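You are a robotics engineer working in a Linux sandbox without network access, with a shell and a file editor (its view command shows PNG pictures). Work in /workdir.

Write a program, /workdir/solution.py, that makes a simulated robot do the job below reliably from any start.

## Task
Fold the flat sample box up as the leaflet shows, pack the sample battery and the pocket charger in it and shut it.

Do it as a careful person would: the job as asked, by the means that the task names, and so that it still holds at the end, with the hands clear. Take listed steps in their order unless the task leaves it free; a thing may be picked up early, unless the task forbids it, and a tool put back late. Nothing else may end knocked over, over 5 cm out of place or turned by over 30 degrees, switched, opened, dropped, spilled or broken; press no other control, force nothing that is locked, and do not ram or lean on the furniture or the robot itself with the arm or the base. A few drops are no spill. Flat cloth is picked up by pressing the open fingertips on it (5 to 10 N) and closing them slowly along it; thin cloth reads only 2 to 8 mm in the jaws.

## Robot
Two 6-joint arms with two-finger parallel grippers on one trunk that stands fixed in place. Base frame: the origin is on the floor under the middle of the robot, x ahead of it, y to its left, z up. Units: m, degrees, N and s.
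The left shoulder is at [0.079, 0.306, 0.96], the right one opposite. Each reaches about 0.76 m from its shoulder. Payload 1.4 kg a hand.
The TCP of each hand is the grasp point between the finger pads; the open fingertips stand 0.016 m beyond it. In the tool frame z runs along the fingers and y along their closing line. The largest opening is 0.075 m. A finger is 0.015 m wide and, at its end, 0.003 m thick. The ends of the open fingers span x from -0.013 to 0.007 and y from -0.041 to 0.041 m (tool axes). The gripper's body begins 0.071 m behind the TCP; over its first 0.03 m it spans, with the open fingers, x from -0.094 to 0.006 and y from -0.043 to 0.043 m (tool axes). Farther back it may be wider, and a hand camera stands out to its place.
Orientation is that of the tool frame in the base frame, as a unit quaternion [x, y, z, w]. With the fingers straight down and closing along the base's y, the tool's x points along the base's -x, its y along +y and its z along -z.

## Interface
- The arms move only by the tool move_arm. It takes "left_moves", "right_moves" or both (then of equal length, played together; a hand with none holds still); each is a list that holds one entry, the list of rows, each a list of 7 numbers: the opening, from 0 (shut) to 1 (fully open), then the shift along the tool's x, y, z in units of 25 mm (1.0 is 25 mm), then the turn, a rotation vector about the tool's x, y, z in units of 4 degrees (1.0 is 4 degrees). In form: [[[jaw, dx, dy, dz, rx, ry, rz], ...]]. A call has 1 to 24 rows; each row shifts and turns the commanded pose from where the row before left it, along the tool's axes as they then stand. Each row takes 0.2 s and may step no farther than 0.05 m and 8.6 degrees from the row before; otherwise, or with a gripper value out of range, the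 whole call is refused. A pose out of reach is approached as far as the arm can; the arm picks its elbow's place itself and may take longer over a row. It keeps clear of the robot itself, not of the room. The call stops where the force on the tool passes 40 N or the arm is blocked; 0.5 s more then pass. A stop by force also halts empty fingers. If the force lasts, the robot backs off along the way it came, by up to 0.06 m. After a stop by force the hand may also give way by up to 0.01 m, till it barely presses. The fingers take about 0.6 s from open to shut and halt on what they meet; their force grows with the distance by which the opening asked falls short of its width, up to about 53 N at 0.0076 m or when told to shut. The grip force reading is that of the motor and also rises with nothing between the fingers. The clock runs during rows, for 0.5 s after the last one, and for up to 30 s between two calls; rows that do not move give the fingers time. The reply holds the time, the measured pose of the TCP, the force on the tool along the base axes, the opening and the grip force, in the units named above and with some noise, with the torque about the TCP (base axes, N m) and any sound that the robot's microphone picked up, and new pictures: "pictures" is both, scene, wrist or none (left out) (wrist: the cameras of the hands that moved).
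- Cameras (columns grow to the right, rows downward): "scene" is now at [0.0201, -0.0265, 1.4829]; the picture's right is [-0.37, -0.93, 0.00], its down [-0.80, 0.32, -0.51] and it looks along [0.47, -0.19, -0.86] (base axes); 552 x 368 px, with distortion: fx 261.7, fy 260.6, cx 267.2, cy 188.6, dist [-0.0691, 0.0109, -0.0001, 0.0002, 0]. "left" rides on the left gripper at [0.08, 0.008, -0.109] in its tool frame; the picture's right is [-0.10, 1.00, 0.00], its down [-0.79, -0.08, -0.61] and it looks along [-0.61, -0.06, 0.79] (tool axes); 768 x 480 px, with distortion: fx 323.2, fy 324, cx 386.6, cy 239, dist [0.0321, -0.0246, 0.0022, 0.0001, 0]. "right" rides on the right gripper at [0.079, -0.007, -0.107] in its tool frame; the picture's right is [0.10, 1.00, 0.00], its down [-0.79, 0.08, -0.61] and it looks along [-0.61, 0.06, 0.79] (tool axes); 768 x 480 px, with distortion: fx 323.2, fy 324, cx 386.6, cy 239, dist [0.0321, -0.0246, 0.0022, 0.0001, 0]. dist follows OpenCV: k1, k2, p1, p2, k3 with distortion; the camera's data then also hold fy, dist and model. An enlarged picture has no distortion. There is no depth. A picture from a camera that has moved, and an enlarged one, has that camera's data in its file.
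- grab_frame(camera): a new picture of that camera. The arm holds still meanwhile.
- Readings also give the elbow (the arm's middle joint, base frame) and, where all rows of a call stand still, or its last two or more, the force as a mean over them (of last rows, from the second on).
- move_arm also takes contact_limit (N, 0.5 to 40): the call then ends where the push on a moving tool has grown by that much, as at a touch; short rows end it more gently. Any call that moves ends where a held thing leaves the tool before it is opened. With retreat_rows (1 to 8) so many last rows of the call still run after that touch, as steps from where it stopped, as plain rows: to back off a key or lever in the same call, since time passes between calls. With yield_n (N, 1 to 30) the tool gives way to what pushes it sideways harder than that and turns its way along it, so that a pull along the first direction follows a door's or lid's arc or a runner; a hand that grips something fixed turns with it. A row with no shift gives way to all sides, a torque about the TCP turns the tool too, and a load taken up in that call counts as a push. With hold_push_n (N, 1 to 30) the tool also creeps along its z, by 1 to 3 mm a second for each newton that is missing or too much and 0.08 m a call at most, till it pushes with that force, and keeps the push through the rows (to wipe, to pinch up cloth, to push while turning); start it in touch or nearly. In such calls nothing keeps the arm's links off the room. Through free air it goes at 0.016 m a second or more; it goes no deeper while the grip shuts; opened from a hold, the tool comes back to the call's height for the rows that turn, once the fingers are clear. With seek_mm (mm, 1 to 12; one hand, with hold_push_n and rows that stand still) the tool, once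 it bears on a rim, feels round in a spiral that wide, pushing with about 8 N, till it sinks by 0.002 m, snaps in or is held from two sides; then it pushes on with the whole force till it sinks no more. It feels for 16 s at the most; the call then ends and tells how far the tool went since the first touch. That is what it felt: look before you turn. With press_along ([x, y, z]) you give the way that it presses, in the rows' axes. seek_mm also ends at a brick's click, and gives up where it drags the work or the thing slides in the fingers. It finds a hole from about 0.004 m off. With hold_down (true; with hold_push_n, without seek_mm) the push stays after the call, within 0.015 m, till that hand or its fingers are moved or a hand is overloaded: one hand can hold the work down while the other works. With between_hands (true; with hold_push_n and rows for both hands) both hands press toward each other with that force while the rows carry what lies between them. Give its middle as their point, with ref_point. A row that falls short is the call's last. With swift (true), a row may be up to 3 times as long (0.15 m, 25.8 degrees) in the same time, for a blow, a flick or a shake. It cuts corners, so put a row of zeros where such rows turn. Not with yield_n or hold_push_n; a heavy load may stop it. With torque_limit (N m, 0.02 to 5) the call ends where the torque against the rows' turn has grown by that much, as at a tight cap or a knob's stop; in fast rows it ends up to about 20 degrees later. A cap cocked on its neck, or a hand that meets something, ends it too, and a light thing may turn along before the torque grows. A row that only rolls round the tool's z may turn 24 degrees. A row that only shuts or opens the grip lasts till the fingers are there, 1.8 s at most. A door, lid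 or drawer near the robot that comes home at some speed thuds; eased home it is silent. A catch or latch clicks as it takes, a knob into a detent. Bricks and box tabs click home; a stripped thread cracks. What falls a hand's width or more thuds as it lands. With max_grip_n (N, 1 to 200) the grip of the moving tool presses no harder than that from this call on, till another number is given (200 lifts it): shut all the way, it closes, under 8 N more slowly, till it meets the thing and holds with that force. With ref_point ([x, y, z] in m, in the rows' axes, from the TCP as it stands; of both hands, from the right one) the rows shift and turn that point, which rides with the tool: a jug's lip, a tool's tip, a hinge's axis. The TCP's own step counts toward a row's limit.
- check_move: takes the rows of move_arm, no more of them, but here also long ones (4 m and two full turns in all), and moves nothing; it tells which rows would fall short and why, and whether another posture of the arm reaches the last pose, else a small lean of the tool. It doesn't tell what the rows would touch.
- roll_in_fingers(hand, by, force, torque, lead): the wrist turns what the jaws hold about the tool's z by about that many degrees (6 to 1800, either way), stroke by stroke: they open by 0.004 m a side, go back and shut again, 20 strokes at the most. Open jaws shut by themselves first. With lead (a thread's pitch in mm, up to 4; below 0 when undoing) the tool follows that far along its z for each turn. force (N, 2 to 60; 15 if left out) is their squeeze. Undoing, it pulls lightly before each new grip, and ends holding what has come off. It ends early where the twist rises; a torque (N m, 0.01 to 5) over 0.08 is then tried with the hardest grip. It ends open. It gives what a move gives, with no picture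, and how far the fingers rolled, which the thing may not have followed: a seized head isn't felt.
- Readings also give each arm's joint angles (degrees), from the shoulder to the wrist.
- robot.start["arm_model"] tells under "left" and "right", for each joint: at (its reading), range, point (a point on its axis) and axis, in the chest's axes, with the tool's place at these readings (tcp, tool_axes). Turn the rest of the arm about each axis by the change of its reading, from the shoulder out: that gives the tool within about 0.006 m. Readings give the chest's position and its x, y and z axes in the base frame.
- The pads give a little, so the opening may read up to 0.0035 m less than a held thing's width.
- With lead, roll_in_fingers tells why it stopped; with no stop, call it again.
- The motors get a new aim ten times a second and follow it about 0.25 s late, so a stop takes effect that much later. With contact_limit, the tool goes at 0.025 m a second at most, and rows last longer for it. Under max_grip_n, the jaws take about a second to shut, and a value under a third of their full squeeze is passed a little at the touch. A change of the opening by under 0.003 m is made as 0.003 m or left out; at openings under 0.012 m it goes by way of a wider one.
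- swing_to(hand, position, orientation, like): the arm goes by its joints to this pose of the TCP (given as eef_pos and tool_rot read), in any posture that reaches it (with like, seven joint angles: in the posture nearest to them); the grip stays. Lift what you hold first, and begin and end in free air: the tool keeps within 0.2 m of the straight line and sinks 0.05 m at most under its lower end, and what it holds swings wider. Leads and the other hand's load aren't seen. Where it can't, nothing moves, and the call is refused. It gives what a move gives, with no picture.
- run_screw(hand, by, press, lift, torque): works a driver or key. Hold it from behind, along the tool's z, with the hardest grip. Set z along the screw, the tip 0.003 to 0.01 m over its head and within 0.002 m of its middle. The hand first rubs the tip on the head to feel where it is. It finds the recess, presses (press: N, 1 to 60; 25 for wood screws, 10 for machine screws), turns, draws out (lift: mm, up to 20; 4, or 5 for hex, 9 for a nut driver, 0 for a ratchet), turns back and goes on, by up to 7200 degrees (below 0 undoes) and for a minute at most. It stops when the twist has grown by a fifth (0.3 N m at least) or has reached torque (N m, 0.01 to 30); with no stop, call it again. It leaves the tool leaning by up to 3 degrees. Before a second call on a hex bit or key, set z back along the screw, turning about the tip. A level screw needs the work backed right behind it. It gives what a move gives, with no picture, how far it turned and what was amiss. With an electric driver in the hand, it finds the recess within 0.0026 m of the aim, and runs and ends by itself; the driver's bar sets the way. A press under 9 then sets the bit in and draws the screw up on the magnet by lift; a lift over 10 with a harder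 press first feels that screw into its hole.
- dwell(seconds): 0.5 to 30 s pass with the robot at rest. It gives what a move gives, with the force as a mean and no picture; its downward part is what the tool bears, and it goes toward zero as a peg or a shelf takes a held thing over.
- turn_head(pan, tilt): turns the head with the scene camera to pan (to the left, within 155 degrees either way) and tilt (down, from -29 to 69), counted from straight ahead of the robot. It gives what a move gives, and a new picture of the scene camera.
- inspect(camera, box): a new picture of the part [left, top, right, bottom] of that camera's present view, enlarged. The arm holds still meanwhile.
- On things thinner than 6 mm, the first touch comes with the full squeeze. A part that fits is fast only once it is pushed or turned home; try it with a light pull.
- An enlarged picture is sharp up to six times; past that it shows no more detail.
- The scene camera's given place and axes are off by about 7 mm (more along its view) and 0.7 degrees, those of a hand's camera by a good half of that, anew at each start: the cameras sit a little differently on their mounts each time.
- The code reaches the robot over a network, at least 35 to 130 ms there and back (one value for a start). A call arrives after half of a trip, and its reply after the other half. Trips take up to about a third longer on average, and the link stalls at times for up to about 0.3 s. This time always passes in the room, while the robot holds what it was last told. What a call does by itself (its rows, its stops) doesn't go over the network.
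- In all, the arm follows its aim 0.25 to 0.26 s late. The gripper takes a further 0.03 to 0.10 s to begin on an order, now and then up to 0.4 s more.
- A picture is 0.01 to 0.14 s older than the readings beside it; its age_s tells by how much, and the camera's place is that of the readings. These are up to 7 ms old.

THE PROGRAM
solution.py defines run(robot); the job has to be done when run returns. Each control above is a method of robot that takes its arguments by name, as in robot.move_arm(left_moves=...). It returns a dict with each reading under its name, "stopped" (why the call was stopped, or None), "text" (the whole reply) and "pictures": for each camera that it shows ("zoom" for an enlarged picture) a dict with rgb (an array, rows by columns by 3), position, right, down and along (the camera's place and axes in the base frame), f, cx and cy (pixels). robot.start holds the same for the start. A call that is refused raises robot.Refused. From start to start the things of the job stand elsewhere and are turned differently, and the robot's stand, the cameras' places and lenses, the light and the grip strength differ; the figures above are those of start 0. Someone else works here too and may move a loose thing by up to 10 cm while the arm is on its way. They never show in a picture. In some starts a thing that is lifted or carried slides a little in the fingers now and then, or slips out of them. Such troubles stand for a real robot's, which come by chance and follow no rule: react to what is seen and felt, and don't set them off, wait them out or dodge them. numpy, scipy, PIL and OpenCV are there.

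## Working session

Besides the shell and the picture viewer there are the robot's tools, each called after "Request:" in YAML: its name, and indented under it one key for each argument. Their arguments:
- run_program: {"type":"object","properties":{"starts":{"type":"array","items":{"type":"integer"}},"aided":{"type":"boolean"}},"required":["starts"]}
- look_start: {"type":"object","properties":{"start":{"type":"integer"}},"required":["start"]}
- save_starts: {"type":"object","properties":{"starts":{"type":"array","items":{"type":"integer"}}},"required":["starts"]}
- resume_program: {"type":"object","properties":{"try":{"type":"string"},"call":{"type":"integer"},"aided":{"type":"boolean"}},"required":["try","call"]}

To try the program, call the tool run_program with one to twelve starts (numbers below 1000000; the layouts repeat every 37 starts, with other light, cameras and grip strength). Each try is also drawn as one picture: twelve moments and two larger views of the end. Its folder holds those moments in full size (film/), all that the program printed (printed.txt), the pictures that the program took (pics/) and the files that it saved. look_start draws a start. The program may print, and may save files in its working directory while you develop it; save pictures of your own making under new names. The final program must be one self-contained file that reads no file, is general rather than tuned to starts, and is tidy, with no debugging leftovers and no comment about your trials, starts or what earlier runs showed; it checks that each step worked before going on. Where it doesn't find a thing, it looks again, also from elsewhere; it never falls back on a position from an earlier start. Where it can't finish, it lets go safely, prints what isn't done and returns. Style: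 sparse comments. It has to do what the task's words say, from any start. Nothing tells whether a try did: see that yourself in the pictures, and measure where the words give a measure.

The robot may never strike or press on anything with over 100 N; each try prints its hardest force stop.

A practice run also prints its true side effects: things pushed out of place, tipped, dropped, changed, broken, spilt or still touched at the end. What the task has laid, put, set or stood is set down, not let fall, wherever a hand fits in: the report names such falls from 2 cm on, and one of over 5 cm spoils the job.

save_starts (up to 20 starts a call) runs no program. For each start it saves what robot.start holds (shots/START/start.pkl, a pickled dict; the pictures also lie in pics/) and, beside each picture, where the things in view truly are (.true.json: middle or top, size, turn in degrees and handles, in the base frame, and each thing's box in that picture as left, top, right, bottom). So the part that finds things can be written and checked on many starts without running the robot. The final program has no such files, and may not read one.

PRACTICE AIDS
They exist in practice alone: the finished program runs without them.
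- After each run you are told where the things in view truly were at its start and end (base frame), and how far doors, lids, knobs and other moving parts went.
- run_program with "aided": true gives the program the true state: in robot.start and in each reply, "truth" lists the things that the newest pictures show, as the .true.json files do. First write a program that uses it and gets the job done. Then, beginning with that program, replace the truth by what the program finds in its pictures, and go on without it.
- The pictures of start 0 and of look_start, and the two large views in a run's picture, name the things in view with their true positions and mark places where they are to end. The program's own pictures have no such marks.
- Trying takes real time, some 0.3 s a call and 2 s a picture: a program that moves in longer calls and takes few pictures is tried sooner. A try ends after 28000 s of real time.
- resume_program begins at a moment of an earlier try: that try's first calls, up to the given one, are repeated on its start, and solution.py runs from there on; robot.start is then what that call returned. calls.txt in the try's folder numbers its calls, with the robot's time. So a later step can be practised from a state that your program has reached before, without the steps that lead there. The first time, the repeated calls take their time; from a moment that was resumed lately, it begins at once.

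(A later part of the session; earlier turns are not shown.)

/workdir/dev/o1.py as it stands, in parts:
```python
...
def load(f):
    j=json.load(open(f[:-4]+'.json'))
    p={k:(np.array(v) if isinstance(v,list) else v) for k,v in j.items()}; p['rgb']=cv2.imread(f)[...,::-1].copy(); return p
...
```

View /workdir/pics/s.png

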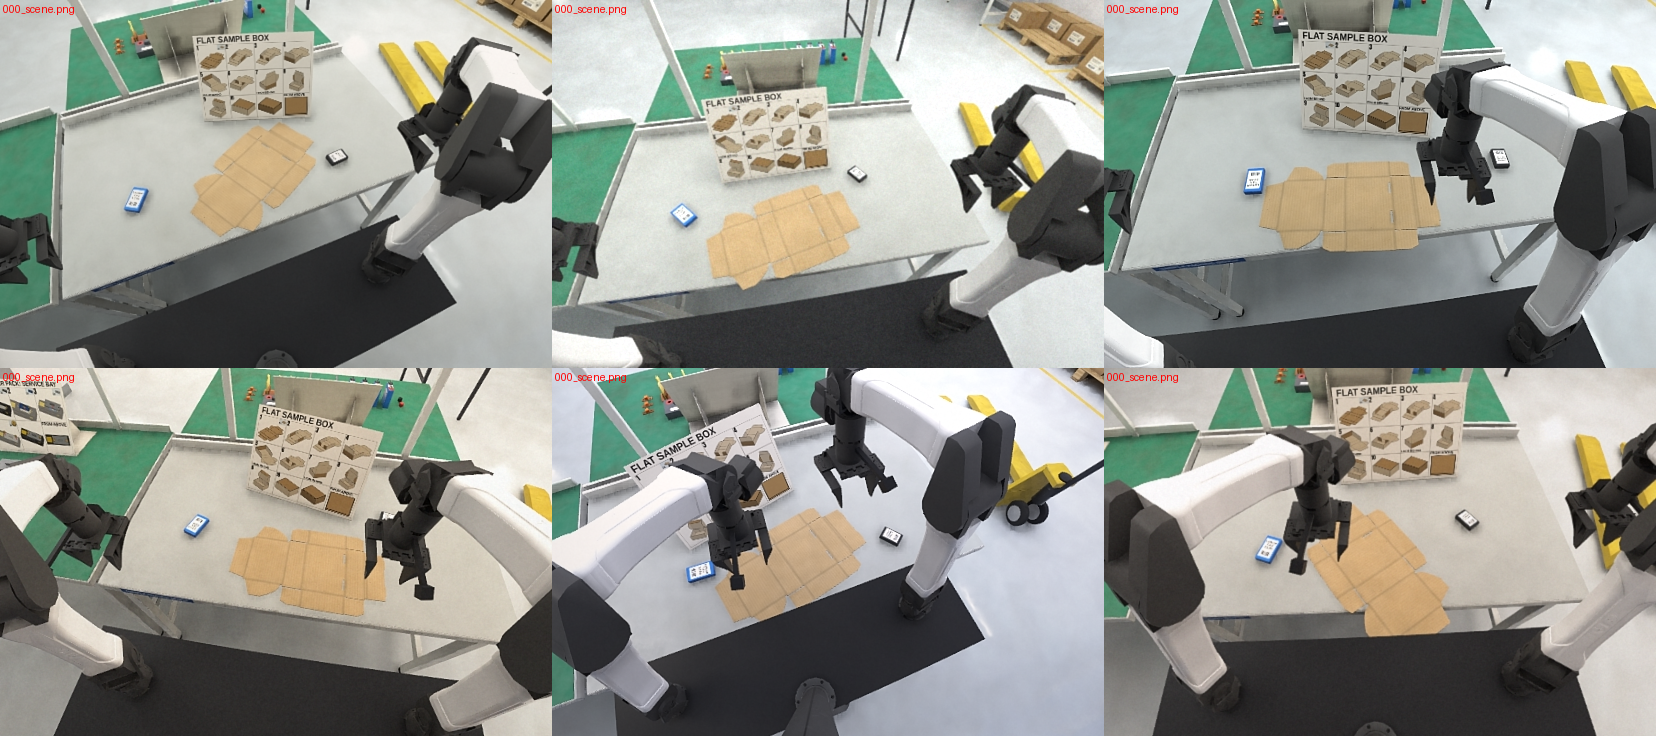

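```bash
cd /workdir; python3 --version; sed 's/front90 top81 inner99//; s/side+9. bear+[89]. //; s/side-[89]. bear-[89].//' runs/040_start5/printed.txt; echo; cut -c1-170 runs/037_start5/printed.txt; cut -c1-170 runs/038_start5/printed.txt; head -14 runs/027_start5/printed.txt| cut -c1-150; python3 - <<'E'
import json,glob
S=set()
for f in glob.glob('shots/*/pics/000_scene.true.json'):
    for t in json.load(open(f))['things']:
        if 'size' in t: S.add((t['name'],tuple(t['size']),tuple(t.get('foot_top_z',()))))
print(S)
E
```

```text
Python 3.13.15
resumed | [ 0.389 -0.052] 0 0  side-91 fear-90 bear-90
[ 18 297   1] F[-0.  -3.9 -1.4] | [ 0.391 -0.052] -1 1  bear+90 side-91 fear-90 bear-90
[  9 249 133] F[-0.5 -2.3  0.6] | [ 0.391 -0.053] -1 1  back25 lid16 flap4 bear+90 side-90 fear-90 bear-90
edge up | [ 0.391 -0.053] -1 0  back5 bear+90 side-90 fear-90 bear-90
[ -3 181 163] F[-1.5  3.7  5.7] | [ 0.405 -0.058] -4 0  back50 lid11 flap-5 bear+90 side-88 fear-90 bear-90
[  6  54 205] F[-1.1 -1.4  1.9] | [ 0.402 -0.054] -3 1  back87 lid10 bear+90 side-88 fear-90 bear-90
held | [ 0.402 -0.054] -2 1  back87 lid9 bear+90 side-88 fear-90 bear-90
done | [ 0.401 -0.053] -2 1  back41 lid3 side-89 fear-90 bear-90
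shifted | [ 0.397 -0.038] 22 0  back41 lid3 side-89 fear-90 bear-90
[ 88 146 126] F[ 0.5 -1.9 -1.9] | [ 0.397 -0.038] 21 1  back43 lid3 wing+82 side-90 fear-90 bear-90
[ 63 152 122] F[ 1.  -3.1 -3.5] | [ 0.397 -0.038] 22 2  back41 lid4 bear+90 wing+128 side-91 fear-90 bear-90
[ 55 160 114] F[ 2.5 -5.1 -5.2] | [ 0.397 -0.038] 22 2  back38 lid7 flap-18 bear+90 wing+148 side-91 fear-90 bear-90
held | [ 0.397 -0.038] 22 2  back38 lid7 flap-17 bear+90 wing+148 side-91 fear-90 bear-90
done | [ 0.399 -0.038] 21 2  back30 lid2 flap-6 wing+88 side-91 fear-90 bear-90
shifted | [ 0.406 -0.044] 7 3  back31 lid2 flap-6 bear+89 wing+88 side-91 fear-90 bear-90
UNREACHABLE left 0.06607071229684923
UNREACHABLE left 0.037558292635674506
UNREACHABLE left 0.022282811484823244
UNREACHABLE left 0.022282811484822494
UNREACHABLE left 0.022282811484822775
UNREACHABLE left 0.022282811484823094
UNREACHABLE left 0.022282811484823528
[-83 173 105] F[ 0.1 -5.8 -3.2] | [ 0.409 -0.046] 7 1  back38 lid-5 flap-6 bear+89 wing+88 side-89 fear-90 bear-90 wing-85
[-66 177  99] F[ 1.  -5.6 -2.7] | [ 0.409 -0.046] 7 1  back37 lid-4 flap-6 bear+89 wing+88 side-89 fear-90 bear-90 wing-131
[-60 182  91] F[ 1.6 -5.3 -1.9] | [ 0.409 -0.046] 7 0  back36 lid-5 flap-16 bear+89 wing+88 side-88 fear-90 bear-90 wing-149
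held | [ 0.409 -0.046] 7 0  back36 lid-5 flap-15 bear+89 wing+88 side-88 fear-90 bear-90 wing-149
done | [ 0.409 -0.048] 6 0  back35 lid-2 flap-4 side-89 fear-90 bear-90 wing-89
held | [ 0.408 -0.047] 6 0  back45 lid4 flap78 bear+89 wing+88 side-88 fear-90 bear-90 wing-89
done | [ 0.408 -0.047] 6 0  back40 flap44 bear+89 wing+88 side-89 fear-90 bear-90 wing-89
end | [ 0.408 -0.047] 6 0  back40 flap44 bear+89 wing+88 side-89 fear-90 bear-90 wing-89

resumed | [ 0.387 -0.052] 0 0 front50 side+78 fear+89 side-79 fear-89
[-46 -57 109] F[ 2.4  3.5 -4.5] | [ 0.391 -0.052] 0 0 front90 top7 inner6 side+90 fear+90 side-79 fear-91
[-44 -36  81] F[ 2.5  4.7 -8. ] | [ 0.391 -0.052] 0 0 front91 top43 inner15 side+90 fear+94 side-79 fear-97
side [-46 -34  76] F[ 2.   4.3 -5.4] | [ 0.391 -0.052] 0 0 front91 top53 inner13 side+90 fear+94 side-92 fear-95
[-46 -31  61] F[  5.    5.7 -12. ] | [ 0.391 -0.052] 0 0 front90 top68 inner28 side+91 fear+90 side-92 fear-90
[-47 -29  50] F[  3.7   3.9 -11.1] | [ 0.391 -0.052] 0 0 front88 top81 inner44 side+91 fear+90 side-91 fear-90
swung [-44 -27  48] F[-0.3 -0.4 -2.7] | [ 0.391 -0.052] 0 0 front89 top79 inner38 side+91 fear+90 side-88 fear-92
[-45 -34  37] F[ 0.2 -0.5 -5.6] | [ 0.391 -0.052] 0 0 front88 top93 inner41 side+91 fear+90 side-89 fear-90
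[-44 -42  30] F[ 0.9 -1.1 -7.7] | [ 0.391 -0.052] 0 0 front89 top97 inner52 side+91 side-90 fear-90
[-45 -51  25] F[ 1.1 -2.3 -6.2] | [ 0.39  -0.057] 1 0 front89 top97 inner60 side+91 side-90 fear-90
[]
[-44 -62  24] F[ 1.1 -0.2 -3.7] 0.0206 | [ 0.39  -0.057] 1 0 front89 top91 inner71 side+90 side-89 fear-90
open | [ 0.39  -0.057] 1 0 front88 top88 inner59 side+90 side-89 fear-90
done | [ 0.389 -0.056] 1 0 front52 top54 inner35 side+82 side-82 fear-89
rolled | [ 0.389 -0.056] 1 0 front52 top54 inner35 fear+89 side-82 fear-89
resumed | [ 0.39  -0.057] 1 0 front90 top91 inner72 side+90 fear+90 side-89 fear-90
[] 35.6 0.0174
full[-47 -59  24] F[ 1.8 -0.8 -4. ] | [ 0.39  -0.057] 1 0 front89 top82 inner85 side+90 fear+90 side-89 fear-90
[] 46.7 0.0109
rock10[-47 -62  25] F[ 2.   2.6 -6.5] | [ 0.39  -0.057] 1 2 front90 top69 inner109 side+91 side-88 fear-90
[] 42.1 0.01
rock-10[-47 -59  26] F[ 2.6 -2.8 -4.7] | [ 0.392 -0.054] 0 1 front90 top77 inner103 side+91 side-89 fear-90
[] 34.8 0.0087
rock0[-46 -60  24] F[ 1.6  0.1 -4.2] | [ 0.392 -0.054] 0 0 front90 top72 inner108 side+91 side-88 fear-90
[] 0.0 0.0267
open[-47 -59  24] F[ 1.8  0.  -4.3] | [ 0.392 -0.054] 0 0 front90 top75 inner104 side+91 side-88 fear-90
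[] 51.8 0.0085
low[-42 -60  13] F[ 0.5 -0.4 -2.2] | [ 0.392 -0.055] 1 0 front90 top76 inner104 side+91 side-89 fear-90
[] 0.1 0.0376
open[-42 -60  12] F[ 0.4 -0.4 -1.9] | [ 0.392 -0.055] 1 0 front90 top77 inner102 side+91 side-89 fear-90
[139 -25  -1] F[-6.3 -0.8 -0.7] | [ 0.386 -0.048] 0 0 
[133 -38  21] F[-5.7  0.3  0.6] | [ 0.386 -0.048] 0 0 side+27
   M 0.14 -> 42
[128 -38  27] F[-6.8 -0.4 -1.1] | [ 0.386 -0.048] 0 0 side+35
   M 0.13 -> 58
[123 -38  39] F[-3.9 -0.3  1.2] | [ 0.386 -0.049] 0 0 side+48
   M 0.19 -> 74
[101 -39  51] F[-3.3  0.1 -1. ] | [ 0.386 -0.049] 0 0 side+73
   M 0.15 -> 88
[ 90 -39  53] F[-2.8  0.2 -0.9] | [ 0.386 -0.049] 0 0 side+84
   M 0.14 -> 100
[ 79 -39  52] F[-2.3  0.3 -1.7] | [ 0.386 -0.049] 0 0 side+97
   M 0.13 -> 110
[ 65 -39  48] F[-2.   0.  -1.8] | [ 0.386 -0.049] 0 0 side+116
{('pocket charger', (0.044, 0.068, 0.018), (0.74, 0.758)), ('flat sample box', (0.173, 0.133, 0.003), (0.74, 0.743)), ('sample battery', (0.05, 0.085, 0.017), (0.74, 0.757)), ('flat sample box inside', (0.146, 0.096), ())}
```

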